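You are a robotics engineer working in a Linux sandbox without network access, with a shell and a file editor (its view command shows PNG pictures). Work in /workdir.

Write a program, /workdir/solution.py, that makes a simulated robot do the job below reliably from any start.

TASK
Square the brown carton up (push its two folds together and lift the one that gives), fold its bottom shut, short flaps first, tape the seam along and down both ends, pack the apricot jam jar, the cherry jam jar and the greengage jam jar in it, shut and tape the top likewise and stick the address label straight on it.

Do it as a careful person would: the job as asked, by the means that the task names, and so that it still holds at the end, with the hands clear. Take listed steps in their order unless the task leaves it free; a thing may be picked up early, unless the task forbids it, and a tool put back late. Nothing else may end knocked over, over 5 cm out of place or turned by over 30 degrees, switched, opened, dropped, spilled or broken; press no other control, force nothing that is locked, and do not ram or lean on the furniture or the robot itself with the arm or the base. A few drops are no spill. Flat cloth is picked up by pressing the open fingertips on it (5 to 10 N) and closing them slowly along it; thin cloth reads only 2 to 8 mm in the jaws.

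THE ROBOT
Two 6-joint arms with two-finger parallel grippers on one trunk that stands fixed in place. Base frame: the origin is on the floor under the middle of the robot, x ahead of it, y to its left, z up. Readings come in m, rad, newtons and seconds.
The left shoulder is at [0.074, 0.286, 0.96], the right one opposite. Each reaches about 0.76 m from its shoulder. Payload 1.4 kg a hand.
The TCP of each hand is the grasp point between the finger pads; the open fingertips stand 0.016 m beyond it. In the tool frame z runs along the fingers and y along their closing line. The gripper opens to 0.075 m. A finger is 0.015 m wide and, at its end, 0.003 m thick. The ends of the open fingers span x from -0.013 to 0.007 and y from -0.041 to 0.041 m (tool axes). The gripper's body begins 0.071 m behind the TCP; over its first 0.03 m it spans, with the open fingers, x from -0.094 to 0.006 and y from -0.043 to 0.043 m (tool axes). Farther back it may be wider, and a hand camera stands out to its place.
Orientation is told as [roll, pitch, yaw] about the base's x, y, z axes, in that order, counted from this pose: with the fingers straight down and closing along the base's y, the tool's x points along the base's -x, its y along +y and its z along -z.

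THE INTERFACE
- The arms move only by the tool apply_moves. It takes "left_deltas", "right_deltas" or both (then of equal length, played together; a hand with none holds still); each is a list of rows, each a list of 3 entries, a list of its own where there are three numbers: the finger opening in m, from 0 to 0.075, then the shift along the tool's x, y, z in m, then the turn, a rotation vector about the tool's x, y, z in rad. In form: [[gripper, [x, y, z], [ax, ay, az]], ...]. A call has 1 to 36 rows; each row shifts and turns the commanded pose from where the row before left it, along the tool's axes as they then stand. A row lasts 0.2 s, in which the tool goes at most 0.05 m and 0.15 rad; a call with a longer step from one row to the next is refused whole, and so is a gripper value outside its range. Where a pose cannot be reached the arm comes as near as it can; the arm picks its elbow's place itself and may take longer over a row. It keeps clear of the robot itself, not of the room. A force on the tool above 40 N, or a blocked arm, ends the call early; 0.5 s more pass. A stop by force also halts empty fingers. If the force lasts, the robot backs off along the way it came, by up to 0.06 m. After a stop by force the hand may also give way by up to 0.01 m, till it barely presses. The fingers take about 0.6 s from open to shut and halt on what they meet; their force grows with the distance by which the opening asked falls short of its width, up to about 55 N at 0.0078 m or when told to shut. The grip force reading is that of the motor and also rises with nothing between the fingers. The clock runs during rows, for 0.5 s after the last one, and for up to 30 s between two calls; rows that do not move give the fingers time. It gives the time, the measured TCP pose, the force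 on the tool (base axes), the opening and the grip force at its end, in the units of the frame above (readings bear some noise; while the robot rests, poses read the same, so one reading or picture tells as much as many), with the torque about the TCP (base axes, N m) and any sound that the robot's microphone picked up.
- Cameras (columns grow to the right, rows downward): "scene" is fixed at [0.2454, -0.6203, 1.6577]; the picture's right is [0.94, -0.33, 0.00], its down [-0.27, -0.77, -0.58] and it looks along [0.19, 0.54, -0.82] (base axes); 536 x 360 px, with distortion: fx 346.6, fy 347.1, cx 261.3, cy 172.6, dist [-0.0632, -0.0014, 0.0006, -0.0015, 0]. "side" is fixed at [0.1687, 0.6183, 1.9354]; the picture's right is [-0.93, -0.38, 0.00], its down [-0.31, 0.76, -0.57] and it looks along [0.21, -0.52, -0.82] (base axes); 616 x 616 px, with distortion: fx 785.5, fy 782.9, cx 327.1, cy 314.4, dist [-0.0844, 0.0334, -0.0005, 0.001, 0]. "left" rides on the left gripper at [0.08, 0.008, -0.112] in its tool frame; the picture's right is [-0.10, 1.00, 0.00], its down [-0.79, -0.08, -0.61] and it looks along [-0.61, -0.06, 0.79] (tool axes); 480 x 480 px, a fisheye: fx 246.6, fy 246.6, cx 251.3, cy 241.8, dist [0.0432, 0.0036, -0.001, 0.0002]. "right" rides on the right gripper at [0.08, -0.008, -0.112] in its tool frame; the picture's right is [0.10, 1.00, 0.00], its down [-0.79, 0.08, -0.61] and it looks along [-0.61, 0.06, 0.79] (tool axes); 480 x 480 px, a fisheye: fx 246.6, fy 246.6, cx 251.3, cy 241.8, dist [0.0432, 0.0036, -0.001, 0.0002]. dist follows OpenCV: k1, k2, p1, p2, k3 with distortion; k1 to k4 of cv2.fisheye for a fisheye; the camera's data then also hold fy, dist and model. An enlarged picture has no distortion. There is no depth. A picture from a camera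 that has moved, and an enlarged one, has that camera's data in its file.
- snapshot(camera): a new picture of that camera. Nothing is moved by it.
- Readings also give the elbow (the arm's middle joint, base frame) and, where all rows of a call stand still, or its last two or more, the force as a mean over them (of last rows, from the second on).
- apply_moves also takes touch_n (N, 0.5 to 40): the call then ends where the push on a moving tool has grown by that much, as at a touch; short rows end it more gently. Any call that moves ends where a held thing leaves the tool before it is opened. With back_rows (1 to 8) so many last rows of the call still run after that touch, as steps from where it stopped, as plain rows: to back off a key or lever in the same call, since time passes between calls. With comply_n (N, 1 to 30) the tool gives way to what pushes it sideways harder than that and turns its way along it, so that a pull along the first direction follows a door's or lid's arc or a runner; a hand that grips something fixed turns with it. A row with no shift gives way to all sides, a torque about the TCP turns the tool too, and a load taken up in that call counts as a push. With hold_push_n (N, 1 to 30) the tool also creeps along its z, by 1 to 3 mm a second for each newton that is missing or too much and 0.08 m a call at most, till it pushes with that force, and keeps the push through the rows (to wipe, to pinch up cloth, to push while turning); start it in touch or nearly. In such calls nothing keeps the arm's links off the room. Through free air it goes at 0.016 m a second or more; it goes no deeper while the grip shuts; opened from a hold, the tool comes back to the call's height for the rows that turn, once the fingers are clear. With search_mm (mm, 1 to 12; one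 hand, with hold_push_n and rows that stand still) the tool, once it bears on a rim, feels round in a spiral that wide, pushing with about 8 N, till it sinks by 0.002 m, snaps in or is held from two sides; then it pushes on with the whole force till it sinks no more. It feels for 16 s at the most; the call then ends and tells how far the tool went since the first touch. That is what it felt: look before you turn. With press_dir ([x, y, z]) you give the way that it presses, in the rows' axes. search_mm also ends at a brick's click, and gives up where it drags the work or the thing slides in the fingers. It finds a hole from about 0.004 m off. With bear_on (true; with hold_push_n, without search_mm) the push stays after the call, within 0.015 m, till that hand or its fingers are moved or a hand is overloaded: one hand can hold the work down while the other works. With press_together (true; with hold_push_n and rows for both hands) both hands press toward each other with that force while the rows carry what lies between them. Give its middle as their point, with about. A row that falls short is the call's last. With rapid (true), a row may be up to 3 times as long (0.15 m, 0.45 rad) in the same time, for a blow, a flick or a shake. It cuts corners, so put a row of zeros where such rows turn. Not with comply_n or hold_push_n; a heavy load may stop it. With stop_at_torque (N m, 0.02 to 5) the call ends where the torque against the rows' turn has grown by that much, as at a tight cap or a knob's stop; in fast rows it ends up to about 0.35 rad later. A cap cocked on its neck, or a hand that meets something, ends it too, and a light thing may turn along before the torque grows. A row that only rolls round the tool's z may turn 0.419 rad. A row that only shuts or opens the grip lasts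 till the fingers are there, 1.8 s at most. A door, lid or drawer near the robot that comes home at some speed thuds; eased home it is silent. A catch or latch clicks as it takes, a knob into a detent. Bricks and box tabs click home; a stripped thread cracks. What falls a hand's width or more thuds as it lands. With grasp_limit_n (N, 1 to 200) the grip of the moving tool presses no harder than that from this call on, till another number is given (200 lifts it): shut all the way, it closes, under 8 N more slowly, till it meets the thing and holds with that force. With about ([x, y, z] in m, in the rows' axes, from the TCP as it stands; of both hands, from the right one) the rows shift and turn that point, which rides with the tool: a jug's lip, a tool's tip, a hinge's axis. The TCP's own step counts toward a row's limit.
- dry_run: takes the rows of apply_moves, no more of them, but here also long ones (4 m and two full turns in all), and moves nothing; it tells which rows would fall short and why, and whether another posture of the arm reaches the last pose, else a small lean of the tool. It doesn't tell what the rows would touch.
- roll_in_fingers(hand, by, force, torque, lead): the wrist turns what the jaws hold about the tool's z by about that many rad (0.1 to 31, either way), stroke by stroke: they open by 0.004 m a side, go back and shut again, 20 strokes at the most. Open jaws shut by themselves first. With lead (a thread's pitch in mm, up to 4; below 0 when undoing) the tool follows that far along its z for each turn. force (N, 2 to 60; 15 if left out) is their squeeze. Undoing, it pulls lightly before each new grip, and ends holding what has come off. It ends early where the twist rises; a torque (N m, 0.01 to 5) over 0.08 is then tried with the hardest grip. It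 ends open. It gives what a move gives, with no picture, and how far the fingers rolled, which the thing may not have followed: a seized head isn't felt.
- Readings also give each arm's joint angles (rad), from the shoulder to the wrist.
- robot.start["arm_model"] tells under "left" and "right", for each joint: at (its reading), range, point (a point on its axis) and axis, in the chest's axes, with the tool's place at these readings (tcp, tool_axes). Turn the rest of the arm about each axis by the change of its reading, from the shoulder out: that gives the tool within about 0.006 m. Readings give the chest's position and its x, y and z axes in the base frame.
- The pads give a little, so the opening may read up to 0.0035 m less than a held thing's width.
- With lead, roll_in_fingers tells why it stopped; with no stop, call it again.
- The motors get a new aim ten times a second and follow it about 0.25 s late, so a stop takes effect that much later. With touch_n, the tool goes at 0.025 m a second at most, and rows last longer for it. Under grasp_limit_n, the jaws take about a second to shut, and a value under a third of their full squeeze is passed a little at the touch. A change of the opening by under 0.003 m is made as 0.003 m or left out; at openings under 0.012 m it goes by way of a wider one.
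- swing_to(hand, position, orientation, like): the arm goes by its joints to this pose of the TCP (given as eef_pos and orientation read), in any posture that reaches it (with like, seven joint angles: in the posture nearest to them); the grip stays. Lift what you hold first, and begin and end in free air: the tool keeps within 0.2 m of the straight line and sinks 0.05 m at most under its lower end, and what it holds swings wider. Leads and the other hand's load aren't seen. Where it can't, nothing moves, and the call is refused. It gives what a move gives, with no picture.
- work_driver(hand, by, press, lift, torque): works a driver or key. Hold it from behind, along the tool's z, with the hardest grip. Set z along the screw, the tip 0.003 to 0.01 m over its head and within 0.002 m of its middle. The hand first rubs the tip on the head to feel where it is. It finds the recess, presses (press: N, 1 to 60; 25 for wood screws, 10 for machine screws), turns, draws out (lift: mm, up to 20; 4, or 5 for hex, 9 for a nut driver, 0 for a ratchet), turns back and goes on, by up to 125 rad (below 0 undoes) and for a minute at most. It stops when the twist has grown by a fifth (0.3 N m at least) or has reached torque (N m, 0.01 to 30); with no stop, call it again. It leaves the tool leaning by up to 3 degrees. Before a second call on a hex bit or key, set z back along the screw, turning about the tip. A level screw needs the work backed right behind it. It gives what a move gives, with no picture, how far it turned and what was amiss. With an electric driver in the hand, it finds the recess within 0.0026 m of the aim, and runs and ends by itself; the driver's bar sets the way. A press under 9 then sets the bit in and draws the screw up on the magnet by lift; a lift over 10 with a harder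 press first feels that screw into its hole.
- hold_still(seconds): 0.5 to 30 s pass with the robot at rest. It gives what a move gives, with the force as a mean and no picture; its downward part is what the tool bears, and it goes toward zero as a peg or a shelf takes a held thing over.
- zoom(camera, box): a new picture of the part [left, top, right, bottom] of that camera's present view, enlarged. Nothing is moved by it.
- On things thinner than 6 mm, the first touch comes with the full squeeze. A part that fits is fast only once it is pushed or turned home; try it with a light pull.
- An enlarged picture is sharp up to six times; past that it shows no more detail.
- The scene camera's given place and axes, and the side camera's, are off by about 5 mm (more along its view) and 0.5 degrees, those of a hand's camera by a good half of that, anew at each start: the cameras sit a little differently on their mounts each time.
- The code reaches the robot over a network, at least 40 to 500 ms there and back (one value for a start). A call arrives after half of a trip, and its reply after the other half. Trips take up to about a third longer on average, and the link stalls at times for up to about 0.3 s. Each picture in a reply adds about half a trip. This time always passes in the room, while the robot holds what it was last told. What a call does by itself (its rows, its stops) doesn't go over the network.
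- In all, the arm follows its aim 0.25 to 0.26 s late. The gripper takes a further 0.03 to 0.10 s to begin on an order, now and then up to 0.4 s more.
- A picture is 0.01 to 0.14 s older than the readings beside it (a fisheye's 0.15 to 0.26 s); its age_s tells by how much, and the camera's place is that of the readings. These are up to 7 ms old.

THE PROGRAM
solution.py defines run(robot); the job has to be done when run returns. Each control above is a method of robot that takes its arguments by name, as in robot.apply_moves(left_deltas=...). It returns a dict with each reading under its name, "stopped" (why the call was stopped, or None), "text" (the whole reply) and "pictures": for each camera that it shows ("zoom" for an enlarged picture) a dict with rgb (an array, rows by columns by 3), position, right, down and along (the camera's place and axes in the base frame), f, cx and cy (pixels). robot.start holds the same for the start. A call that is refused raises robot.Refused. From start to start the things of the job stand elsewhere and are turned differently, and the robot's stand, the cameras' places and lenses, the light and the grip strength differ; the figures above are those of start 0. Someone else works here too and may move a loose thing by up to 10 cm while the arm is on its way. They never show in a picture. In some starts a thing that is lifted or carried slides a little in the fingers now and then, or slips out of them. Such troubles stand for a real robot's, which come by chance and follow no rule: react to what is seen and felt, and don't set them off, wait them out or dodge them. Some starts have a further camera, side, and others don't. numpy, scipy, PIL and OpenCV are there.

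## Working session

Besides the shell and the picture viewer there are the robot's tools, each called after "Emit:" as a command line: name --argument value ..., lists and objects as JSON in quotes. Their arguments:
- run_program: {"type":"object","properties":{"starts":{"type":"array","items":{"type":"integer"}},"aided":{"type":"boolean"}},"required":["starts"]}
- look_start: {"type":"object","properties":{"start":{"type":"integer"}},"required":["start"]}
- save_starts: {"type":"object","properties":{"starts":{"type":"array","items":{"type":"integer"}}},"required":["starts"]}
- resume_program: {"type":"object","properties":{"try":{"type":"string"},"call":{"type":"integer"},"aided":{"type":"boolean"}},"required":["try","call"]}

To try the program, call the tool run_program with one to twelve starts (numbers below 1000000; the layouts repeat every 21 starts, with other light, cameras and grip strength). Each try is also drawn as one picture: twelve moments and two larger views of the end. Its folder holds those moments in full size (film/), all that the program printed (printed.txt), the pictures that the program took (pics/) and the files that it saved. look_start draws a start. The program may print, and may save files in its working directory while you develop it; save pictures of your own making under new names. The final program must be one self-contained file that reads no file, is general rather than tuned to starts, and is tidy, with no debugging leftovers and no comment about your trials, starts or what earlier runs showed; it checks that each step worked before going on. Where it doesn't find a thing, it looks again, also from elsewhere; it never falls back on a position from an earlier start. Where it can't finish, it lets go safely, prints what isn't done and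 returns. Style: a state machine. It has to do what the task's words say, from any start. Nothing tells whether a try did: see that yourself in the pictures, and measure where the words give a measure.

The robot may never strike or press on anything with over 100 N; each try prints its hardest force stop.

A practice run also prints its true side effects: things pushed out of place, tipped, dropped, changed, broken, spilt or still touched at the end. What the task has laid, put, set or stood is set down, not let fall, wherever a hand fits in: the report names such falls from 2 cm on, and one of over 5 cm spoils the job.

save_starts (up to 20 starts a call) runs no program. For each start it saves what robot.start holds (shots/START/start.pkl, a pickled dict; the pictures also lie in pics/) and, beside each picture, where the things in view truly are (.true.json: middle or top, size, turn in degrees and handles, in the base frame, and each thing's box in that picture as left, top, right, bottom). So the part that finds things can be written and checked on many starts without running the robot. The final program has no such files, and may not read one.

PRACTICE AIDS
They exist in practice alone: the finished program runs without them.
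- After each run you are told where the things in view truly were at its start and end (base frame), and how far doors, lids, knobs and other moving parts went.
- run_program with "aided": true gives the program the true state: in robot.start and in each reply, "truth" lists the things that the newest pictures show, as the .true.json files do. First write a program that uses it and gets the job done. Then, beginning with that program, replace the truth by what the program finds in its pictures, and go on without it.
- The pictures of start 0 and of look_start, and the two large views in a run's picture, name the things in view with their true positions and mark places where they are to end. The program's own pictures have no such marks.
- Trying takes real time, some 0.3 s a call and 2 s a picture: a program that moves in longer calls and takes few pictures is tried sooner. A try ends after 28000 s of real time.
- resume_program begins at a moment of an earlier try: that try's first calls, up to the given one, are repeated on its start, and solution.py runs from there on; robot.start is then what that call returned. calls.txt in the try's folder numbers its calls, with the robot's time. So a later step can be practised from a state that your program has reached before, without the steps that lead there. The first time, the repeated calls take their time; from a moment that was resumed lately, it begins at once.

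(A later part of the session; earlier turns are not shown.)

Emit:
run_program --starts '[0,1,3,5,8,10,12,13,14,16,17,19]' --aided true

```text
start 0: the program ran to its end; ended at 241 s after 167 calls; force stops 0; side effects: none; picture: runs/093_start0/film.png
truly, at the start (base frame, m): brown carton middle [0.526, 0.044, 0.742], turned -85.0 degrees; apricot jam jar middle [0.411, -0.336, 0.782], turned -78.0 degrees; brown carton inside top [0.484, 0.04, 0.819], turned -85.0 degrees; cherry jam jar middle [0.433, -0.443, 0.782], turned -78.0 degrees; greengage jam jar middle [0.505, -0.372, 0.782], turned -78.0 degrees; address label middle [0.41, 0.26, 0.815], turned -100.0 degrees; brown carton left bottom flap middle [0.441, 0.066, 0.749], turned to 0.0 degrees (shut 90.0, open 0.0); brown carton front bottom flap middle [0.44, 0.036, 0.742], turned to 0.0 degrees (shut 90.0, open 0.0); label feeder middle [0.436, 0.255, 0.777], turned -100.0 degrees; jam board middle [0.461, -0.381, 0.746], turned -78.0 degrees; brown carton back bottom flap middle [0.454, -0.113, 0.751], turned to 0.0 degrees (shut 90.0, open 0.0); brown carton left wall middle [0.523, 0.074, 0.749], turned to 2.0 degrees (shut 90.0, open 0.0); brown carton right bottom flap middle [0.46, -0.143, 0.744], turned to -0.0 degrees (shut 90.0, open 0.0); brown carton back wall middle [0.54, -0.106, 0.751], turned to 178.0 degrees (shut 90.0, open 0.0); brown carton left top flap middle [0.605, 0.081, 0.749], turned to 0.0 degrees (shut 90.0, open 0.0); brown carton front top flap middle [0.612, 0.052, 0.742], turned to 0.0 degrees (shut 90.0, open 0.0)
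truly, at the end (base frame, m): brown carton middle [0.601, 0.037, 0.742], turned -75.0 degrees; apricot jam jar middle [0.411, -0.336, 0.782], turned -78.0 degrees; brown carton inside top [0.56, 0.026, 0.819], turned -75.0 degrees; cherry jam jar middle [0.433, -0.443, 0.782], turned -78.0 degrees; greengage jam jar middle [0.505, -0.372, 0.782], turned -78.0 degrees; address label middle [0.41, 0.26, 0.815], turned -100.0 degrees; jam board middle [0.461, -0.381, 0.746], turned -78.0 degrees; label feeder middle [0.436, 0.255, 0.777], turned -100.0 degrees
truly, parts that move: brown carton left bottom flap turns from 90 (shut) to 0 (open) degrees: 0 at the start, 0 to 0.2 on the way, 0.2 at the end; brown carton front bottom flap turns from 90 (shut) to 0 (open) degrees: 0 at the start, 0 to 0.2 on the way, 0.1 at the end; brown carton back bottom flap turns from 90 (shut) to 0 (open) degrees: 0 at the start, -4.3 to 0.6 on the way, 0.5 at the end; brown carton left wall turns from 90 (shut) to 0 (open) degrees: 2 at the start, 2 to 2 on the way, 2 at the end; brown carton right bottom flap turns from 90 (shut) to 0 (open) degrees: -0 at the start, -0.2 to 0.1 on the way, -0.1 at the end; brown carton back wall turns from 90 (shut) to 0 (open) degrees: 178 at the start, 178 to 178 on the way, 178 at the end; brown carton left top flap turns from 90 (shut) to 0 (open) degrees: 0 at the start, -1.4 to 0.5 on the way, 0.4 at the end; brown carton front top flap turns from 90 (shut) to 0 (open) degrees: 0 at the start, -0.1 to 1.9 on the way, -0 at the end
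TROUBLE pry 162 could not open the flat carton
END pry t=241.3 retries {'open the flat carton': 8} undone 9 ['square the carton up', 'fold the bottom shut']
wall 484 s

start 1: the program ran to its end; ended at 691 s after 370 calls; force stops 0; side effects: none; picture: runs/093_start1/film.png
truly, at the start (base frame, m): brown carton middle [0.502, 0.131, 0.742], turned -94.0 degrees; apricot jam jar middle [0.5, -0.219, 0.782], turned 177.0 degrees; brown carton inside top [0.46, 0.134, 0.818], turned -94.0 degrees; cherry jam jar middle [0.39, -0.214, 0.782], turned 177.0 degrees; greengage jam jar middle [0.441, -0.302, 0.782], turned 177.0 degrees; address label middle [0.413, 0.355, 0.815], turned -121.0 degrees; brown carton back bottom flap middle [0.405, -0.012, 0.751], turned to 0.0 degrees (shut 90.0, open 0.0); brown carton back wall middle [0.491, -0.019, 0.751], turned to 178.0 degrees (shut 90.0, open 0.0); jam board middle [0.443, -0.257, 0.746], turned 177.0 degrees; label feeder middle [0.435, 0.342, 0.777], turned -121.0 degrees; brown carton front bottom flap middle [0.416, 0.137, 0.742], turned to 0.0 degrees (shut 90.0, open 0.0); brown carton back top flap middle [0.577, -0.025, 0.751], turned to 0.0 degrees (shut 90.0, open 0.0); brown carton left bottom flap middle [0.422, 0.167, 0.748], turned to 0.0 degrees (shut 90.0, open 0.0); brown carton left wall middle [0.505, 0.161, 0.748], turned to 2.0 degrees (shut 90.0, open 0.0); brown carton front top flap middle [0.588, 0.124, 0.742], turned to 0.0 degrees (shut 90.0, open 0.0); brown carton left top flap middle [0.587, 0.155, 0.748], turned to 0.0 degrees (shut 90.0, open 0.0)
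truly, at the end (base frame, m): brown carton middle [0.399, -0.041, 0.864], turned -32.0 degrees; apricot jam jar middle [0.5, -0.219, 0.782], turned 177.0 degrees; brown carton inside top [0.439, 0.024, 0.906], turned -32.0 degrees; cherry jam jar middle [0.39, -0.214, 0.782], turned 177.0 degrees; greengage jam jar middle [0.441, -0.302, 0.782], turned 177.0 degrees; address label middle [0.413, 0.355, 0.815], turned -121.0 degrees; label feeder middle [0.435, 0.342, 0.777], turned -121.0 degrees; jam board middle [0.443, -0.257, 0.746], turned 177.0 degrees; brown carton left wall middle [0.349, 0.081, 0.864], turned to 89.4 degrees (shut 90.0, open 0.0); brown carton left bottom flap middle [0.381, 0.06, 0.908], turned to 90.0 degrees (shut 90.0, open 0.0)
truly, parts that move: brown carton back bottom flap turns from 90 (shut) to 0 (open) degrees: 0 at the start, -10.7 to 90.3 on the way, 90.3 at the end; brown carton back wall turns from 90 (shut) to 0 (open) degrees: 178 at the start, 45 to 178 on the way, 90.6 at the end; brown carton front bottom flap turns from 90 (shut) to 0 (open) degrees: 0 at the start, -2.3 to 90.3 on the way, 90.2 at the end; brown carton back top flap turns from 90 (shut) to 0 (open) degrees: 0 at the start, -3 to 3.9 on the way, 0.1 at the end; brown carton left bottom flap turns from 90 (shut) to 0 (open) degrees: 0 at the start, -0.4 to 98.5 on the way, 90 at the end; brown carton left wall turns from 90 (shut) to 0 (open) degrees: 2 at the start, 2 to 135 on the way, 89.4 at the end; brown carton front top flap turns from 90 (shut) to 0 (open) degrees: 0 at the start, -1.6 to 4.6 on the way, 1.5 at the end; brown carton left top flap turns from 90 (shut) to 0 (open) degrees: 0 at the start, -3.4 to 0.4 on the way, -0.9 at the end
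TROUBLE aim_gun 359 could not tape the bottom
END aim_gun t=690.5 retries {'tape the bottom': 6} undone 7 ['tape the bottom', 'pack the apricot jam jar']
wall 1642 s

start 3: the program ran to its end; ended at 816 s after 400 calls; force stops 5, the hardest at 84 N; side effects: none; picture: runs/093_start3/film.png
truly, at the start (base frame, m): brown carton middle [0.45, 0.075, 0.742], turned -90.0 degrees; apricot jam jar middle [0.346, -0.297, 0.782], turned -89.0 degrees; brown carton inside top [0.408, 0.075, 0.818], turned -90.0 degrees; cherry jam jar middle [0.348, -0.407, 0.782], turned -89.0 degrees; greengage jam jar middle [0.432, -0.351, 0.782], turned -89.0 degrees; address label middle [0.348, 0.296, 0.815], turned -113.0 degrees; jam board middle [0.387, -0.351, 0.746], turned -89.0 degrees; brown carton front bottom flap middle [0.364, 0.075, 0.742], turned to 0.0 degrees (shut 90.0, open 0.0); brown carton left bottom flap middle [0.368, 0.105, 0.748], turned to 0.0 degrees (shut 90.0, open 0.0); brown carton back bottom flap middle [0.364, -0.075, 0.751], turned to 0.0 degrees (shut 90.0, open 0.0); brown carton right bottom flap middle [0.368, -0.105, 0.744], turned to -0.0 degrees (shut 90.0, open 0.0); brown carton left wall middle [0.45, 0.105, 0.748], turned to 2.0 degrees (shut 90.0, open 0.0); brown carton back wall middle [0.45, -0.075, 0.751], turned to 178.0 degrees (shut 90.0, open 0.0); label feeder middle [0.372, 0.285, 0.777], turned -113.0 degrees; brown carton left top flap middle [0.533, 0.105, 0.748], turned to 0.0 degrees (shut 90.0, open 0.0); brown carton back top flap middle [0.537, -0.075, 0.751], turned to 0.0 degrees (shut 90.0, open 0.0)
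truly, at the end (base frame, m): brown carton middle [0.415, -0.085, 0.79], turned 152.0 degrees; address label middle [0.348, 0.296, 0.815], turned -113.0 degrees; label feeder middle [0.372, 0.285, 0.777], turned -113.0 degrees; jam board middle [0.387, -0.351, 0.746], turned -89.0 degrees; brown carton front top flap middle [0.414, -0.086, 0.876], turned to -1.1 degrees (shut 90.0, open 0.0)
truly, parts that move: brown carton front bottom flap turns from 90 (shut) to 0 (open) degrees: 0 at the start, -1.1 to 90.3 on the way, 90 at the end; brown carton left bottom flap turns from 90 (shut) to 0 (open) degrees: 0 at the start, 0 to 102.8 on the way, 89.7 at the end; brown carton back bottom flap turns from 90 (shut) to 0 (open) degrees: 0 at the start, -10.8 to 90.3 on the way, 90 at the end; brown carton right bottom flap turns from 90 (shut) to 0 (open) degrees: -0 at the start, -0.1 to 103.1 on the way, 89.7 at the end; brown carton left wall turns from 90 (shut) to 0 (open) degrees: 2 at the start, 2 to 135 on the way, 90.1 at the end; brown carton back wall turns from 90 (shut) to 0 (open) degrees: 178 at the start, 45 to 178 on the way, 89.9 at the end; brown carton left top flap turns from 90 (shut) to 0 (open) degrees: 0 at the start, -3.2 to 99.8 on the way, 87.1 at the end; brown carton back top flap turns from 90 (shut) to 0 (open) degrees: 0 at the start, -2.7 to 90.3 on the way, 50.3 at the end
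TROUBLE fold_right 395 could not fold the long flaps of the top
END fold_right t=815.7 retries {'fold the short flaps of the bottom': 2, 'fold the long flaps of the top': 5} undone 3 ['fold the top shut', 'tape the top']
wall 1674 s

start 5: the program crashed; ended at 929 s after 522 calls; force stops 1, the hardest at 40 N; side effects: parcel back bottom is still touched; parcel front bottom is still touched; parcel gun is still touched; picture: runs/093_start5/film.png
truly, at the start (base frame, m): apricot jam jar middle [0.476, -0.195, 0.782], turned -136.0 degrees; brown carton inside top [0.467, 0.19, 0.818], turned -82.0 degrees; cherry jam jar middle [0.397, -0.271, 0.782], turned -136.0 degrees; greengage jam jar middle [0.495, -0.295, 0.782], turned -136.0 degrees; address label middle [0.376, 0.398, 0.815], turned -95.0 degrees; label feeder middle [0.402, 0.396, 0.777], turned -95.0 degrees; brown carton right bottom flap middle [0.452, 0.006, 0.744], turned to -0.0 degrees (shut 90.0, open 0.0); brown carton back bottom flap middle [0.444, 0.036, 0.751], turned to 0.0 degrees (shut 90.0, open 0.0); jam board middle [0.464, -0.262, 0.746], turned -136.0 degrees; brown carton right wall middle [0.534, 0.018, 0.744], turned to 2.0 degrees (shut 90.0, open 0.0); brown carton back wall middle [0.53, 0.048, 0.751], turned to 178.0 degrees (shut 90.0, open 0.0); brown carton left bottom flap middle [0.423, 0.214, 0.748], turned to 0.0 degrees (shut 90.0, open 0.0); brown carton front bottom flap middle [0.423, 0.184, 0.742], turned to 0.0 degrees (shut 90.0, open 0.0); brown carton right top flap middle [0.616, 0.03, 0.744], turned to -0.0 degrees (shut 90.0, open 0.0); brown carton back top flap middle [0.615, 0.06, 0.751], turned to 0.0 degrees (shut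 90.0, open 0.0); brown carton left wall middle [0.504, 0.226, 0.748], turned to 2.0 degrees (shut 90.0, open 0.0)
truly, at the end (base frame, m): brown carton middle [0.436, 0.145, 0.864], turned -7.0 degrees; apricot jam jar middle [0.476, -0.195, 0.782], turned -136.0 degrees; brown carton inside top [0.445, 0.222, 0.906], turned -7.0 degrees; cherry jam jar middle [0.397, -0.271, 0.782], turned -136.0 degrees; greengage jam jar middle [0.495, -0.295, 0.782], turned -136.0 degrees; address label middle [0.376, 0.398, 0.815], turned -95.0 degrees; brown carton left bottom flap middle [0.374, 0.232, 0.908], turned to 90.0 degrees (shut 90.0, open 0.0); brown carton left wall middle [0.336, 0.234, 0.863], turned to 92.3 degrees (shut 90.0, open 0.0); red tape gun middle [0.575, 0.106, 0.924], turned -120.0 degrees; brown carton back bottom flap middle [0.443, 0.261, 0.911], turned to 89.8 degrees (shut 90.0, open 0.0); brown carton front bottom flap middle [0.44, 0.183, 0.912], turned to 90.3 degrees (shut 90.0, open 0.0); brown carton right bottom flap middle [0.51, 0.212, 0.908], turned to 90.0 degrees (shut 90.0, open 0.0); brown carton right wall middle [0.548, 0.209, 0.863], turned to 92.3 degrees (shut 90.0, open 0.0); brown carton back wall middle [0.448, 0.298, 0.863], turned to 87.7 degrees (shut 90.0, open 0.0); brown carton left top flap middle [0.335, 0.234, 0.781], turned to -1.1 degrees (shut 90.0, open 0.0); brown carton front top flap middle [0.436, 0.143, 0.778], turned to -2.8 degrees (shut 90.0, open 0.0)
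truly, parts that move: brown carton right bottom flap turns from 90 (shut) to 0 (open) degrees: -0 at the start, -0.1 to 123.7 on the way, 90 at the end; brown carton back bottom flap turns from 90 (shut) to 0 (open) degrees: 0 at the start, -9.3 to 90.3 on the way, 89.8 at the end; brown carton right wall turns from 90 (shut) to 0 (open) degrees: 2 at the start, 2 to 135 on the way, 92.3 at the end; brown carton back wall turns from 90 (shut) to 0 (open) degrees: 178 at the start, 45 to 178 on the way, 87.7 at the end; brown carton left bottom flap turns from 90 (shut) to 0 (open) degrees: 0 at the start, -1.4 to 109.4 on the way, 90 at the end; brown carton front bottom flap turns from 90 (shut) to 0 (open) degrees: 0 at the start, -3.4 to 90.3 on the way, 90.3 at the end; brown carton right top flap turns from 90 (shut) to 0 (open) degrees: -0 at the start, -0 to 3.2 on the way, 1.3 at the end; brown carton back top flap turns from 90 (shut) to 0 (open) degrees: 0 at the start, -1.1 to 5.4 on the way, 5 at the end
WATCHDOG
  File "<frozen runpy>", line 203, in _run_module_as_main
  File "<frozen runpy>", line 88, in _run_code
  File "solution.py", line 1893, in run
    _run(robot)
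  File "solution.py", line 1869, in run
    trail.append(b.state); b.state = getattr(b, b.state)()
  File "solution.py", line 1449, in tape_seam
    self.lay((.095, .012, 0, 0, 2), (.08, .012, 0, 1.2, 9), (.055, .012, 0, 1.2, 9))
  File "solution.py", line 1428, in lay
    self.roll(*step)
  File "solution.py", line 1415, in roll
    self.move(right=aim.but(self.trim), left=self.held.but(force=self.held.force + box.e * push * .7), speed=.05)
  File "solution.py", line 1740, in move
    why = Job.move(self, *a, **k)
  File "solution.py", line 256, in move
    stopped, reached = self.play(ways, speed, rest, options or {})
  File "solution.py", line 297, in play
    reply = self.call('apply_moves', **rows, **options)
  File "solution.py", line 1730, in call
    r = Job.call(self, name, **args); self.n += 1; self.last = r
  File "solution.py", line 242, in call
    reply = getattr(self.robot, name)(**args)
    nap()
  File "solution.py", line 1881, in bark
    print('WATCHDOG', flush=True); traceback.print_stack(); raise SystemExit(1)
wall 2400 s

start 8: the program ran to its end; ended at 589 s after 308 calls; force stops 0; side effects: none; picture: runs/093_start8/film.png
truly, at the start (base frame, m): brown carton middle [0.455, 0.186, 0.742], turned -99.0 degrees; apricot jam jar middle [0.41, -0.33, 0.782], turned 95.0 degrees; brown carton inside top [0.414, 0.193, 0.818], turned -99.0 degrees; cherry jam jar middle [0.4, -0.221, 0.782], turned 95.0 degrees; greengage jam jar middle [0.32, -0.283, 0.782], turned 95.0 degrees; address label middle [0.402, 0.434, 0.815], turned -117.0 degrees; brown carton right bottom flap middle [0.347, 0.021, 0.744], turned to -0.0 degrees (shut 90.0, open 0.0); jam board middle [0.365, -0.279, 0.746], turned 95.0 degrees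; brown carton back bottom flap middle [0.348, 0.051, 0.751], turned to 0.0 degrees (shut 90.0, open 0.0); brown carton back wall middle [0.433, 0.038, 0.751], turned to 178.0 degrees (shut 90.0, open 0.0); brown carton front bottom flap middle [0.37, 0.199, 0.742], turned to 0.0 degrees (shut 90.0, open 0.0); brown carton left bottom flap middle [0.378, 0.228, 0.748], turned to 0.0 degrees (shut 90.0, open 0.0); brown carton left wall middle [0.46, 0.216, 0.748], turned to 2.0 degrees (shut 90.0, open 0.0); brown carton back top flap middle [0.518, 0.025, 0.751], turned to 0.0 degrees (shut 90.0, open 0.0); brown carton left top flap middle [0.541, 0.204, 0.748], turned to 0.0 degrees (shut 90.0, open 0.0); brown carton front top flap middle [0.541, 0.173, 0.742], turned to 0.0 degrees (shut 90.0, open 0.0)
truly, at the end (base frame, m): brown carton middle [0.538, 0.275, 0.864], turned -30.0 degrees; apricot jam jar middle [0.412, -0.331, 0.782], turned 94.0 degrees; brown carton inside top [0.576, 0.342, 0.906], turned -30.0 degrees; cherry jam jar middle [0.4, -0.221, 0.782], turned 95.0 degrees; greengage jam jar middle [0.321, -0.283, 0.782], turned 95.0 degrees; address label middle [0.402, 0.434, 0.815], turned -117.0 degrees; brown carton left wall middle [0.484, 0.395, 0.864], turned to 89.9 degrees (shut 90.0, open 0.0); brown carton left bottom flap middle [0.517, 0.376, 0.91], turned to 86.9 degrees (shut 90.0, open 0.0); label feeder middle [0.425, 0.423, 0.777], turned -117.0 degrees; brown carton front bottom flap middle [0.55, 0.297, 0.94], turned to 42.2 degrees (shut 90.0, open 0.0); brown carton left top flap middle [0.484, 0.395, 0.782], turned to 1.0 degrees (shut 90.0, open 0.0); brown carton back bottom flap middle [0.6, 0.383, 0.937], turned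 to 49.9 degrees (shut 90.0, open 0.0); brown carton back wall middle [0.614, 0.408, 0.864], turned to 90.1 degrees (shut 90.0, open 0.0); brown carton front top flap middle [0.538, 0.276, 0.778], turned to 1.2 degrees (shut 90.0, open 0.0); brown carton right bottom flap middle [0.636, 0.307, 0.91], turned to 86.9 degrees (shut 90.0, open 0.0); brown carton back top flap middle [0.614, 0.408, 0.778], turned to 0.7 degrees (shut 90.0, open 0.0)
truly, parts that move: brown carton right bottom flap turns from 90 (shut) to 0 (open) degrees: -0 at the start, -0.1 to 100.8 on the way, 86.9 at the end; brown carton back bottom flap turns from 90 (shut) to 0 (open) degrees: 0 at the start, -11.1 to 90.3 on the way, 49.9 at the end; brown carton back wall turns from 90 (shut) to 0 (open) degrees: 178 at the start, 45 to 178 on the way, 90.1 at the end; brown carton front bottom flap turns from 90 (shut) to 0 (open) degrees: 0 at the start, -2.1 to 90.3 on the way, 42.2 at the end; brown carton left bottom flap turns from 90 (shut) to 0 (open) degrees: 0 at the start, 0 to 100 on the way, 86.9 at the end; brown carton left wall turns from 90 (shut) to 0 (open) degrees: 2 at the start, 2 to 135 on the way, 89.9 at the end; brown carton back top flap turns from 90 (shut) to 0 (open) degrees: 0 at the start, -1.8 to 6.8 on the way, 0.7 at the end; brown carton left top flap turns from 90 (shut) to 0 (open) degrees: 0 at the start, -2.4 to 1.1 on the way, 1 at the end
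TROUBLE leave_tape 297 the carton does not stay in place
END leave_tape t=589.1 retries {} undone 7 ['tape the bottom', 'pack the apricot jam jar']
wall 1573 s

start 10: the program ran to its end; ended at 214 s after 140 calls; force stops 0; side effects: none; picture: runs/093_start10/film.png
truly, at the start (base frame, m): apricot jam jar middle [0.452, -0.256, 0.782], turned -80.0 degrees; brown carton inside top [0.492, 0.153, 0.818], turned -97.0 degrees; cherry jam jar middle [0.471, -0.364, 0.782], turned -80.0 degrees; greengage jam jar middle [0.545, -0.295, 0.782], turned -80.0 degrees; address label middle [0.469, 0.368, 0.815], turned -121.0 degrees; label feeder middle [0.492, 0.355, 0.777], turned -121.0 degrees; jam board middle [0.501, -0.303, 0.746], turned -80.0 degrees; brown carton left bottom flap middle [0.455, 0.188, 0.748], turned to 0.0 degrees (shut 90.0, open 0.0); brown carton front bottom flap middle [0.448, 0.158, 0.742], turned to 0.0 degrees (shut 90.0, open 0.0)
truly, at the end (base frame, m): apricot jam jar middle [0.452, -0.256, 0.782], turned -80.0 degrees; brown carton inside top [0.555, 0.13, 0.819], turned -80.0 degrees; cherry jam jar middle [0.471, -0.364, 0.782], turned -80.0 degrees; greengage jam jar middle [0.545, -0.295, 0.782], turned -80.0 degrees; address label middle [0.469, 0.368, 0.815], turned -121.0 degrees; label feeder middle [0.492, 0.355, 0.777], turned -121.0 degrees; jam board middle [0.501, -0.303, 0.746], turned -80.0 degrees
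truly, parts that move: brown carton left bottom flap turns from 90 (shut) to 0 (open) degrees: 0 at the start, 0 to 0.1 on the way, 0.1 at the end; brown carton front bottom flap turns from 90 (shut) to 0 (open) degrees: 0 at the start, 0 to 0.1 on the way, 0.1 at the end; brown carton left wall turns from 90 (shut) to 0 (open) degrees: 2 at the start, 2 to 2 on the way, 2 at the end; brown carton right bottom flap turns from 90 (shut) to 0 (open) degrees: -0 at the start, -0.2 to 0.1 on the way, -0 at the end; brown carton back bottom flap turns from 90 (shut) to 0 (open) degrees: 0 at the start, -4.9 to 0.6 on the way, -0.7 at the end; brown carton right wall turns from 90 (shut) to 0 (open) degrees: 2 at the start, 2 to 2 on the way, 2 at the end; brown carton back wall turns from 90 (shut) to 0 (open) degrees: 178 at the start, 178 to 178 on the way, 178 at the end; brown carton left top flap turns from 90 (shut) to 0 (open) degrees: 0 at the start, -2.6 to 0.5 on the way, 0.3 at the end
TROUBLE pry 135 could not open the flat carton
END pry t=213.6 retries {'open the flat carton': 8} undone 9 ['square the carton up', 'fold the bottom shut']
wall 443 s

start 12: the program ran to its end; ended at 64 s after 39 calls; force stops 0; side effects: none; picture: runs/093_start12/film.png
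truly, at the start (base frame, m): apricot jam jar middle [0.46, -0.424, 0.782], turned 51.0 degrees; brown carton inside top [0.419, 0.096, 0.818], turned -92.0 degrees; cherry jam jar middle [0.53, -0.339, 0.782], turned 51.0 degrees; greengage jam jar middle [0.429, -0.328, 0.782], turned 51.0 degrees; address label middle [0.385, 0.296, 0.815], turned -104.0 degrees; brown carton back bottom flap middle [0.368, -0.051, 0.751], turned to 0.0 degrees (shut 90.0, open 0.0); brown carton right wall middle [0.453, -0.085, 0.744], turned to 2.0 degrees (shut 90.0, open 0.0); label feeder middle [0.411, 0.29, 0.777], turned -104.0 degrees; brown carton back wall middle [0.455, -0.055, 0.751], turned to 178.0 degrees (shut 90.0, open 0.0); brown carton right top flap middle [0.536, -0.088, 0.744], turned to -0.0 degrees (shut 90.0, open 0.0); jam board middle [0.464, -0.356, 0.746], turned 51.0 degrees; brown carton back top flap middle [0.541, -0.058, 0.751], turned to 0.0 degrees (shut 90.0, open 0.0); brown carton front bottom flap middle [0.374, 0.098, 0.742], turned to 0.0 degrees (shut 90.0, open 0.0); brown carton left bottom flap middle [0.379, 0.128, 0.748], turned to 0.0 degrees (shut 90.0, open 0.0); brown carton left wall middle [0.462, 0.125, 0.748], turned to 2.0 degrees (shut 90.0, open 0.0); brown carton front top flap middle [0.547, 0.091, 0.742], turned to 0.0 degrees (shut 90.0, open 0.0)
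truly, at the end (base frame, m): apricot jam jar middle [0.46, -0.424, 0.782], turned 51.0 degrees; brown carton inside top [0.419, 0.096, 0.818], turned -92.0 degrees; cherry jam jar middle [0.53, -0.339, 0.782], turned 51.0 degrees; greengage jam jar middle [0.429, -0.328, 0.782], turned 51.0 degrees; address label middle [0.385, 0.296, 0.815], turned -104.0 degrees; label feeder middle [0.411, 0.29, 0.777], turned -104.0 degrees; jam board middle [0.464, -0.356, 0.746], turned 51.0 degrees
truly, parts that move: brown carton back bottom flap turns from 90 (shut) to 0 (open) degrees: 0 at the start, 0 to 0 on the way, 0 at the end; brown carton right wall turns from 90 (shut) to 0 (open) degrees: 2 at the start, 2 to 2 on the way, 2 at the end; brown carton back wall turns from 90 (shut) to 0 (open) degrees: 178 at the start, 178 to 178 on the way, 178 at the end; brown carton right top flap turns from 90 (shut) to 0 (open) degrees: -0 at the start, -0 to -0 on the way, -0 at the end; brown carton back top flap turns from 90 (shut) to 0 (open) degrees: 0 at the start, 0 to 0 on the way, 0 at the end; brown carton front bottom flap turns from 90 (shut) to 0 (open) degrees: 0 at the start, 0 to 0 on the way, 0 at the end; brown carton left bottom flap turns from 90 (shut) to 0 (open) degrees: 0 at the start, 0 to 0 on the way, 0 at the end; brown carton left wall turns from 90 (shut) to 0 (open) degrees: 2 at the start, 2 to 2 on the way, 2 at the end
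TROUBLE pry 34 cannot find the flat carton
END pry t=64.0 retries {} undone 9 ['square the carton up', 'fold the bottom shut']
wall 157 s

start 13: the program crashed; ended at 899 s after 490 calls; force stops 0; side effects: parcel back bottom is still touched; parcel gun is still touched; picture: runs/093_start13/film.png
truly, at the start (base frame, m): apricot jam jar middle [0.507, -0.369, 0.782], turned -172.0 degrees; brown carton inside top [0.489, 0.063, 0.818], turned -90.0 degrees; cherry jam jar middle [0.398, -0.384, 0.782], turned -172.0 degrees; greengage jam jar middle [0.464, -0.461, 0.782], turned -172.0 degrees; address label middle [0.401, 0.263, 0.815], turned -105.0 degrees; label feeder middle [0.426, 0.257, 0.777], turned -105.0 degrees; brown carton back bottom flap middle [0.444, -0.087, 0.751], turned to 0.0 degrees (shut 90.0, open 0.0); jam board middle [0.458, -0.416, 0.746], turned -172.0 degrees; brown carton back wall middle [0.531, -0.087, 0.751], turned to 178.0 degrees (shut 90.0, open 0.0); brown carton front bottom flap middle [0.444, 0.063, 0.742], turned to 0.0 degrees (shut 90.0, open 0.0); brown carton back top flap middle [0.617, -0.087, 0.751], turned to 0.0 degrees (shut 90.0, open 0.0); brown carton left bottom flap middle [0.448, 0.093, 0.748], turned to 0.0 degrees (shut 90.0, open 0.0); red tape gun middle [0.67, -0.345, 0.769], turned -90.0 degrees; brown carton left wall middle [0.531, 0.093, 0.748], turned to 2.0 degrees (shut 90.0, open 0.0)
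truly, at the end (base frame, m): brown carton middle [0.386, 0.036, 0.864], turned -18.0 degrees; apricot jam jar middle [0.507, -0.369, 0.782], turned -172.0 degrees; brown carton inside top [0.41, 0.109, 0.906], turned -18.0 degrees; cherry jam jar middle [0.398, -0.384, 0.782], turned -172.0 degrees; greengage jam jar middle [0.464, -0.461, 0.782], turned -172.0 degrees; address label middle [0.403, 0.265, 0.815], turned -102.0 degrees; brown carton back bottom flap middle [0.416, 0.147, 0.911], turned to 90.3 degrees (shut 90.0, open 0.0); brown carton back wall middle [0.428, 0.184, 0.863], turned to 87.6 degrees (shut 90.0, open 0.0); red tape gun middle [0.22, 0.103, 0.936], turned -61.0 degrees; brown carton left bottom flap middle [0.342, 0.133, 0.908], turned to 90.0 degrees (shut 90.0, open 0.0); brown carton right bottom flap middle [0.472, 0.087, 0.908], turned to 90.0 degrees (shut 90.0, open 0.0); brown carton front bottom flap middle [0.395, 0.065, 0.935], turned to 52.1 degrees (shut 90.0, open 0.0); brown carton left wall middle [0.306, 0.143, 0.864], turned to 92.4 degrees (shut 90.0, open 0.0); brown carton back top flap middle [0.426, 0.178, 0.777], turned to 7.7 degrees (shut 90.0, open 0.0); brown carton right wall middle [0.508, 0.076, 0.864], turned to 92.4 degrees (shut 90.0, open 0.0); label feeder middle [0.429, 0.259, 0.777], turned -102.0 degrees
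truly, parts that move: brown carton back bottom flap turns from 90 (shut) to 0 (open) degrees: 0 at the start, -8.6 to 90.7 on the way, 90.3 at the end; brown carton back wall turns from 90 (shut) to 0 (open) degrees: 178 at the start, 45 to 178 on the way, 87.6 at the end; brown carton front bottom flap turns from 90 (shut) to 0 (open) degrees: 0 at the start, -4 to 90.3 on the way, 52.1 at the end; brown carton back top flap turns from 90 (shut) to 0 (open) degrees: 0 at the start, -1.5 to 11.4 on the way, 7.7 at the end; brown carton left bottom flap turns from 90 (shut) to 0 (open) degrees: 0 at the start, -1.1 to 101.5 on the way, 90 at the end; brown carton left wall turns from 90 (shut) to 0 (open) degrees: 2 at the start, 2 to 135 on the way, 92.4 at the end; brown carton right bottom flap turns from 90 (shut) to 0 (open) degrees: -0 at the start, -1.5 to 118.1 on the way, 90 at the end; brown carton right wall turns from 90 (shut) to 0 (open) degrees: 2 at the start, 2 to 92.4 on the way, 92.4 at the end
WATCHDOG
  File "<frozen runpy>", line 203, in _run_module_as_main
  File "<frozen runpy>", line 88, in _run_code
  File "solution.py", line 1893, in run
    _run(robot)
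  File "solution.py", line 1869, in run
    trail.append(b.state); b.state = getattr(b, b.state)()
  File "solution.py", line 1470, in tape_near_end
    self.lay((-.121, level - .03, 54, -1, 1.2), (-.117, level - .034, 54, -5, 1.2), (-.117, level - .052, 54, -6, 1.2))
  File "solution.py", line 1428, in lay
    self.roll(*step)
  File "solution.py", line 1415, in roll
    self.move(right=aim.but(self.trim), left=self.held.but(force=self.held.force + box.e * push * .7), speed=.05)
  File "solution.py", line 1740, in move
    why = Job.move(self, *a, **k)
  File "solution.py", line 256, in move
    stopped, reached = self.play(ways, speed, rest, options or {})
  File "solution.py", line 297, in play
    reply = self.call('apply_moves', **rows, **options)
  File "solution.py", line 1730, in call
    r = Job.call(self, name, **args); self.n += 1; self.last = r
  File "solution.py", line 242, in call
    reply = getattr(self.robot, name)(**args)
    nap()
  File "solution.py", line 1881, in bark
    print('WATCHDOG', flush=True); traceback.print_stack(); raise SystemExit(1)
wall 2400 s

start 14: the program ran to its end; ended at 792 s after 459 calls; force stops 9, the hardest at 56 N; side effects: none; picture: runs/093_start14/film.png
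truly, at the start (base frame, m): brown carton middle [0.437, 0.052, 0.742], turned -88.0 degrees; apricot jam jar middle [0.351, -0.364, 0.782], turned -79.0 degrees; brown carton inside top [0.395, 0.05, 0.818], turned -88.0 degrees; cherry jam jar middle [0.372, -0.472, 0.782], turned -79.0 degrees; greengage jam jar middle [0.445, -0.402, 0.782], turned -79.0 degrees; address label middle [0.385, 0.27, 0.815], turned -76.0 degrees; jam board middle [0.401, -0.411, 0.746], turned -79.0 degrees; label feeder middle [0.41, 0.276, 0.777], turned -76.0 degrees; brown carton right bottom flap middle [0.36, -0.131, 0.744], turned to -0.0 degrees (shut 90.0, open 0.0); brown carton back bottom flap middle [0.355, -0.101, 0.751], turned to 0.0 degrees (shut 90.0, open 0.0); brown carton back wall middle [0.442, -0.098, 0.751], turned to 178.0 degrees (shut 90.0, open 0.0); red tape gun middle [0.62, -0.345, 0.769], turned -90.0 degrees; brown carton back top flap middle [0.528, -0.096, 0.751], turned to 0.0 degrees (shut 90.0, open 0.0); brown carton left bottom flap middle [0.354, 0.079, 0.748], turned to 0.0 degrees (shut 90.0, open 0.0); brown carton left wall middle [0.436, 0.082, 0.748], turned to 2.0 degrees (shut 90.0, open 0.0); brown carton front bottom flap middle [0.351, 0.049, 0.742], turned to 0.0 degrees (shut 90.0, open 0.0)
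truly, at the end (base frame, m): brown carton middle [0.416, -0.076, 0.79], turned 146.0 degrees; apricot jam jar middle [0.518, -0.033, 0.777], turned 158.0 degrees; cherry jam jar middle [0.465, 0.001, 0.773], turned 156.0 degrees; address label middle [0.284, 0.263, 0.74], turned -54.0 degrees; jam board middle [0.401, -0.41, 0.746], turned -79.0 degrees; label feeder middle [0.417, 0.277, 0.777], turned -74.0 degrees; brown carton front top flap middle [0.414, -0.079, 0.876], turned to -6.2 degrees (shut 90.0, open 0.0)
truly, parts that move: brown carton right bottom flap turns from 90 (shut) to 0 (open) degrees: -0 at the start, -1.2 to 98.1 on the way, 89.7 at the end; brown carton back bottom flap turns from 90 (shut) to 0 (open) degrees: 0 at the start, -8.9 to 90.3 on the way, 90 at the end; brown carton back wall turns from 90 (shut) to 0 (open) degrees: 178 at the start, 45 to 178 on the way, 92.5 at the end; brown carton back top flap turns from 90 (shut) to 0 (open) degrees: 0 at the start, -3.1 to 90.3 on the way, 50.1 at the end; brown carton left bottom flap turns from 90 (shut) to 0 (open) degrees: 0 at the start, -1.5 to 99.4 on the way, 89.7 at the end; brown carton left wall turns from 90 (shut) to 0 (open) degrees: 2 at the start, 2 to 135 on the way, 87.5 at the end; brown carton front bottom flap turns from 90 (shut) to 0 (open) degrees: 0 at the start, -2 to 90.3 on the way, 90 at the end; brown carton left top flap turns from 90 (shut) to 0 (open) degrees: 0 at the start, -3.5 to 97.6 on the way, 84.9 at the end
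TROUBLE fold_right 454 could not fold the long flaps of the top
END fold_right t=792.3 retries {'open the flat carton': 3, 'tape the bottom': 2, 'fold the long flaps of the top': 5} undone 3 ['fold the top shut', 'tape the top']
wall 1713 s

start 16: the program ran to its end; ended at 223 s after 154 calls; force stops 1, the hardest at 40 N; side effects: none; picture: runs/093_start16/film.png
truly, at the start (base frame, m): brown carton middle [0.461, 0.055, 0.742], turned -97.0 degrees; apricot jam jar middle [0.486, -0.424, 0.782], turned 99.0 degrees; brown carton inside top [0.419, 0.061, 0.818], turned -97.0 degrees; cherry jam jar middle [0.469, -0.315, 0.782], turned 99.0 degrees; greengage jam jar middle [0.394, -0.383, 0.782], turned 99.0 degrees; address label middle [0.42, 0.284, 0.815], turned -73.0 degrees; label feeder middle [0.445, 0.291, 0.777], turned -73.0 degrees; jam board middle [0.438, -0.376, 0.746], turned 99.0 degrees; brown carton left bottom flap middle [0.383, 0.096, 0.748], turned to 0.0 degrees (shut 90.0, open 0.0); brown carton front bottom flap middle [0.376, 0.067, 0.742], turned to 0.0 degrees (shut 90.0, open 0.0); brown carton left wall middle [0.465, 0.085, 0.748], turned to 2.0 degrees (shut 90.0, open 0.0)
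truly, at the end (base frame, m): brown carton middle [0.514, 0.032, 0.742], turned -85.0 degrees; apricot jam jar middle [0.486, -0.424, 0.782], turned 99.0 degrees; brown carton inside top [0.472, 0.028, 0.819], turned -85.0 degrees; cherry jam jar middle [0.469, -0.315, 0.782], turned 99.0 degrees; greengage jam jar middle [0.394, -0.383, 0.782], turned 99.0 degrees; address label middle [0.42, 0.284, 0.815], turned -73.0 degrees; jam board middle [0.438, -0.376, 0.746], turned 99.0 degrees; label feeder middle [0.445, 0.291, 0.777], turned -73.0 degrees
truly, parts that move: brown carton left bottom flap turns from 90 (shut) to 0 (open) degrees: 0 at the start, 0 to 0.1 on the way, 0.1 at the end; brown carton front bottom flap turns from 90 (shut) to 0 (open) degrees: 0 at the start, 0 to 0.3 on the way, 0.2 at the end; brown carton left wall turns from 90 (shut) to 0 (open) degrees: 2 at the start, 2 to 2 on the way, 2 at the end; brown carton right bottom flap turns from 90 (shut) to 0 (open) degrees: -0 at the start, -0.2 to 1 on the way, -0.1 at the end; brown carton back bottom flap turns from 90 (shut) to 0 (open) degrees: 0 at the start, -3.8 to 0.6 on the way, 0.5 at the end; brown carton right wall turns from 90 (shut) to 0 (open) degrees: 2 at the start, 2 to 2 on the way, 2 at the end; brown carton back wall turns from 90 (shut) to 0 (open) degrees: 178 at the start, 178 to 178 on the way, 178 at the end; brown carton back top flap turns from 90 (shut) to 0 (open) degrees: 0 at the start, -1.5 to 0.5 on the way, 0.5 at the end
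TROUBLE pry 149 could not open the flat carton
END pry t=222.5 retries {'open the flat carton': 8} undone 9 ['square the carton up', 'fold the bottom shut']
wall 462 s

start 17: the program crashed; ended at 1011 s after 582 calls; force stops 1, the hardest at 40 N; side effects: parcel back bottom is still touched; parcel gun is still touched; picture: runs/093_start17/film.png
truly, at the start (base frame, m): brown carton middle [0.485, 0.154, 0.742], turned -79.0 degrees; apricot jam jar middle [0.386, -0.253, 0.782], turned -92.0 degrees; brown carton inside top [0.443, 0.146, 0.818], turned -79.0 degrees; cherry jam jar middle [0.382, -0.362, 0.782], turned -92.0 degrees; greengage jam jar middle [0.469, -0.311, 0.782], turned -92.0 degrees; address label middle [0.383, 0.398, 0.815], turned -88.0 degrees; brown carton left bottom flap middle [0.398, 0.168, 0.748], turned to 0.0 degrees (shut 90.0, open 0.0); brown carton front bottom flap middle [0.4, 0.138, 0.742], turned to 0.0 degrees (shut 90.0, open 0.0); brown carton back bottom flap middle [0.428, -0.01, 0.751], turned to 0.0 degrees (shut 90.0, open 0.0); brown carton left wall middle [0.479, 0.183, 0.748], turned to 2.0 degrees (shut 90.0, open 0.0); jam board middle [0.424, -0.309, 0.746], turned -92.0 degrees; brown carton back wall middle [0.513, 0.007, 0.751], turned to 178.0 degrees (shut 90.0, open 0.0); label feeder middle [0.409, 0.399, 0.777], turned -88.0 degrees; brown carton left top flap middle [0.56, 0.199, 0.748], turned to 0.0 degrees (shut 90.0, open 0.0); brown carton front top flap middle [0.57, 0.17, 0.742], turned to 0.0 degrees (shut 90.0, open 0.0); brown carton back top flap middle [0.598, 0.023, 0.751], turned to 0.0 degrees (shut 90.0, open 0.0)
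truly, at the end (base frame, m): brown carton middle [0.366, 0.12, 0.868], turned -59.0 degrees; apricot jam jar middle [0.386, -0.253, 0.782], turned -92.0 degrees; brown carton inside top [0.431, 0.161, 0.91], turned -59.0 degrees; cherry jam jar middle [0.382, -0.362, 0.782], turned -92.0 degrees; greengage jam jar middle [0.469, -0.311, 0.782], turned -92.0 degrees; address label middle [0.383, 0.398, 0.815], turned -88.0 degrees; brown carton left bottom flap middle [0.396, 0.221, 0.909], turned to 89.7 degrees (shut 90.0, open 0.0); brown carton left wall middle [0.377, 0.251, 0.863], turned to 90.1 degrees (shut 90.0, open 0.0); brown carton back bottom flap middle [0.464, 0.181, 0.916], turned to 89.7 degrees (shut 90.0, open 0.0); brown carton front bottom flap middle [0.398, 0.142, 0.916], turned to 90.0 degrees (shut 90.0, open 0.0); red tape gun middle [0.417, 0.107, 1.082], turned -50.0 degrees; brown carton back wall middle [0.498, 0.199, 0.867], turned to 89.9 degrees (shut 90.0, open 0.0); brown carton right bottom flap middle [0.466, 0.102, 0.915], turned to 89.7 degrees (shut 90.0, open 0.0); brown carton left top flap middle [0.379, 0.248, 0.78], turned to -0.8 degrees (shut 90.0, open 0.0); brown carton back top flap middle [0.492, 0.19, 0.782], turned to 12.6 degrees (shut 90.0, open 0.0); brown carton front top flap middle [0.364, 0.115, 0.782], turned to -4.8 degrees (shut 90.0, open 0.0)
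truly, parts that move: brown carton left bottom flap turns from 90 (shut) to 0 (open) degrees: 0 at the start, -3.4 to 105.7 on the way, 89.7 at the end; brown carton front bottom flap turns from 90 (shut) to 0 (open) degrees: 0 at the start, -2.8 to 90.3 on the way, 90 at the end; brown carton back bottom flap turns from 90 (shut) to 0 (open) degrees: 0 at the start, -9.1 to 90.3 on the way, 89.7 at the end; brown carton left wall turns from 90 (shut) to 0 (open) degrees: 2 at the start, 2 to 135 on the way, 90.1 at the end; brown carton back wall turns from 90 (shut) to 0 (open) degrees: 178 at the start, 45 to 178 on the way, 89.9 at the end; brown carton left top flap turns from 90 (shut) to 0 (open) degrees: 0 at the start, -3 to 0.4 on the way, -0.8 at the end; brown carton front top flap turns from 90 (shut) to 0 (open) degrees: 0 at the start, -9.5 to 8.3 on the way, -4.8 at the end; brown carton back top flap turns from 90 (shut) to 0 (open) degrees: 0 at the start, -2.3 to 13.1 on the way, 12.6 at the end
WATCHDOG
  File "<frozen runpy>", line 203, in _run_module_as_main
  File "<frozen runpy>", line 88, in _run_code
  File "solution.py", line 1893, in run
    _run(robot)
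  File "solution.py", line 1869, in run
    trail.append(b.state); b.state = getattr(b, b.state)()
  File "solution.py", line 1470, in tape_near_end
    self.lay((-.121, level - .03, 54, -1, 1.2), (-.117, level - .034, 54, -5, 1.2), (-.117, level - .052, 54, -6, 1.2))
  File "solution.py", line 1428, in lay
    self.roll(*step)
  File "solution.py", line 1415, in roll
    self.move(right=aim.but(self.trim), left=self.held.but(force=self.held.force + box.e * push * .7), speed=.05)
  File "solution.py", line 1740, in move
    why = Job.move(self, *a, **k)
  File "solution.py", line 256, in move
    stopped, reached = self.play(ways, speed, rest, options or {})
  File "solution.py", line 297, in play
    reply = self.call('apply_moves', **rows, **options)
  File "solution.py", line 1730, in call
    r = Job.call(self, name, **args); self.n += 1; self.last = r
  File "solution.py", line 242, in call
    reply = getattr(self.robot, name)(**args)
    nap()
  File "solution.py", line 1881, in bark
    print('WATCHDOG', flush=True); traceback.print_stack(); raise SystemExit(1)
wall 2400 s

start 19: the program ran to its end; ended at 816 s after 398 calls; force stops 6, the hardest at 62 N; side effects: none; picture: runs/093_start19/film.png
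truly, at the start (base frame, m): brown carton middle [0.491, 0.055, 0.742], turned -90.0 degrees; apricot jam jar middle [0.346, -0.369, 0.782], turned -94.0 degrees; brown carton inside top [0.449, 0.055, 0.819], turned -90.0 degrees; cherry jam jar middle [0.338, -0.479, 0.782], turned -94.0 degrees; greengage jam jar middle [0.427, -0.43, 0.782], turned -94.0 degrees; address label middle [0.337, 0.248, 0.815], turned -97.0 degrees; brown carton left bottom flap middle [0.409, 0.085, 0.749], turned to 0.0 degrees (shut 90.0, open 0.0); brown carton front bottom flap middle [0.405, 0.055, 0.742], turned to 0.0 degrees (shut 90.0, open 0.0); label feeder middle [0.363, 0.245, 0.777], turned -97.0 degrees; brown carton back bottom flap middle [0.404, -0.095, 0.751], turned to 0.0 degrees (shut 90.0, open 0.0); brown carton left wall middle [0.491, 0.085, 0.749], turned to 2.0 degrees (shut 90.0, open 0.0); brown carton right bottom flap middle [0.408, -0.125, 0.744], turned to -0.0 degrees (shut 90.0, open 0.0); jam board middle [0.382, -0.427, 0.746], turned -94.0 degrees; brown carton back wall middle [0.49, -0.095, 0.751], turned to 178.0 degrees (shut 90.0, open 0.0); brown carton left top flap middle [0.573, 0.085, 0.749], turned to 0.0 degrees (shut 90.0, open 0.0); brown carton front top flap middle [0.577, 0.055, 0.742], turned to 0.0 degrees (shut 90.0, open 0.0)
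truly, at the end (base frame, m): brown carton middle [0.4, -0.082, 0.79], turned 148.0 degrees; cherry jam jar middle [0.444, -0.018, 0.773], turned 137.0 degrees; address label middle [0.337, 0.248, 0.815], turned -97.0 degrees; jam board middle [0.382, -0.427, 0.746], turned -94.0 degrees; label feeder middle [0.363, 0.245, 0.777], turned -97.0 degrees; brown carton front top flap middle [0.399, -0.083, 0.876], turned to -1.3 degrees (shut 90.0, open 0.0)
truly, parts that move: brown carton left bottom flap turns from 90 (shut) to 0 (open) degrees: 0 at the start, -0.7 to 99 on the way, 89.7 at the end; brown carton front bottom flap turns from 90 (shut) to 0 (open) degrees: 0 at the start, -1.9 to 90.3 on the way, 90 at the end; brown carton back bottom flap turns from 90 (shut) to 0 (open) degrees: 0 at the start, -10.3 to 90.3 on the way, 90 at the end; brown carton left wall turns from 90 (shut) to 0 (open) degrees: 2 at the start, 2 to 135 on the way, 91.1 at the end; brown carton right bottom flap turns from 90 (shut) to 0 (open) degrees: -0 at the start, -1.5 to 102.1 on the way, 89.7 at the end; brown carton back wall turns from 90 (shut) to 0 (open) degrees: 178 at the start, 45 to 178 on the way, 88.9 at the end; brown carton left top flap turns from 90 (shut) to 0 (open) degrees: 0 at the start, -2.2 to 103.9 on the way, 87.9 at the end; brown carton front top flap turns from 90 (shut) to 0 (open) degrees: 0 at the start, -11.6 to 3.2 on the way, -1.3 at the end
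TROUBLE fold_right 393 could not fold the long flaps of the top
END fold_right t=815.9 retries {'open the flat carton': 2, 'fold the long flaps of the top': 5} undone 3 ['fold the top shut', 'tape the top']
wall 1726 s
```

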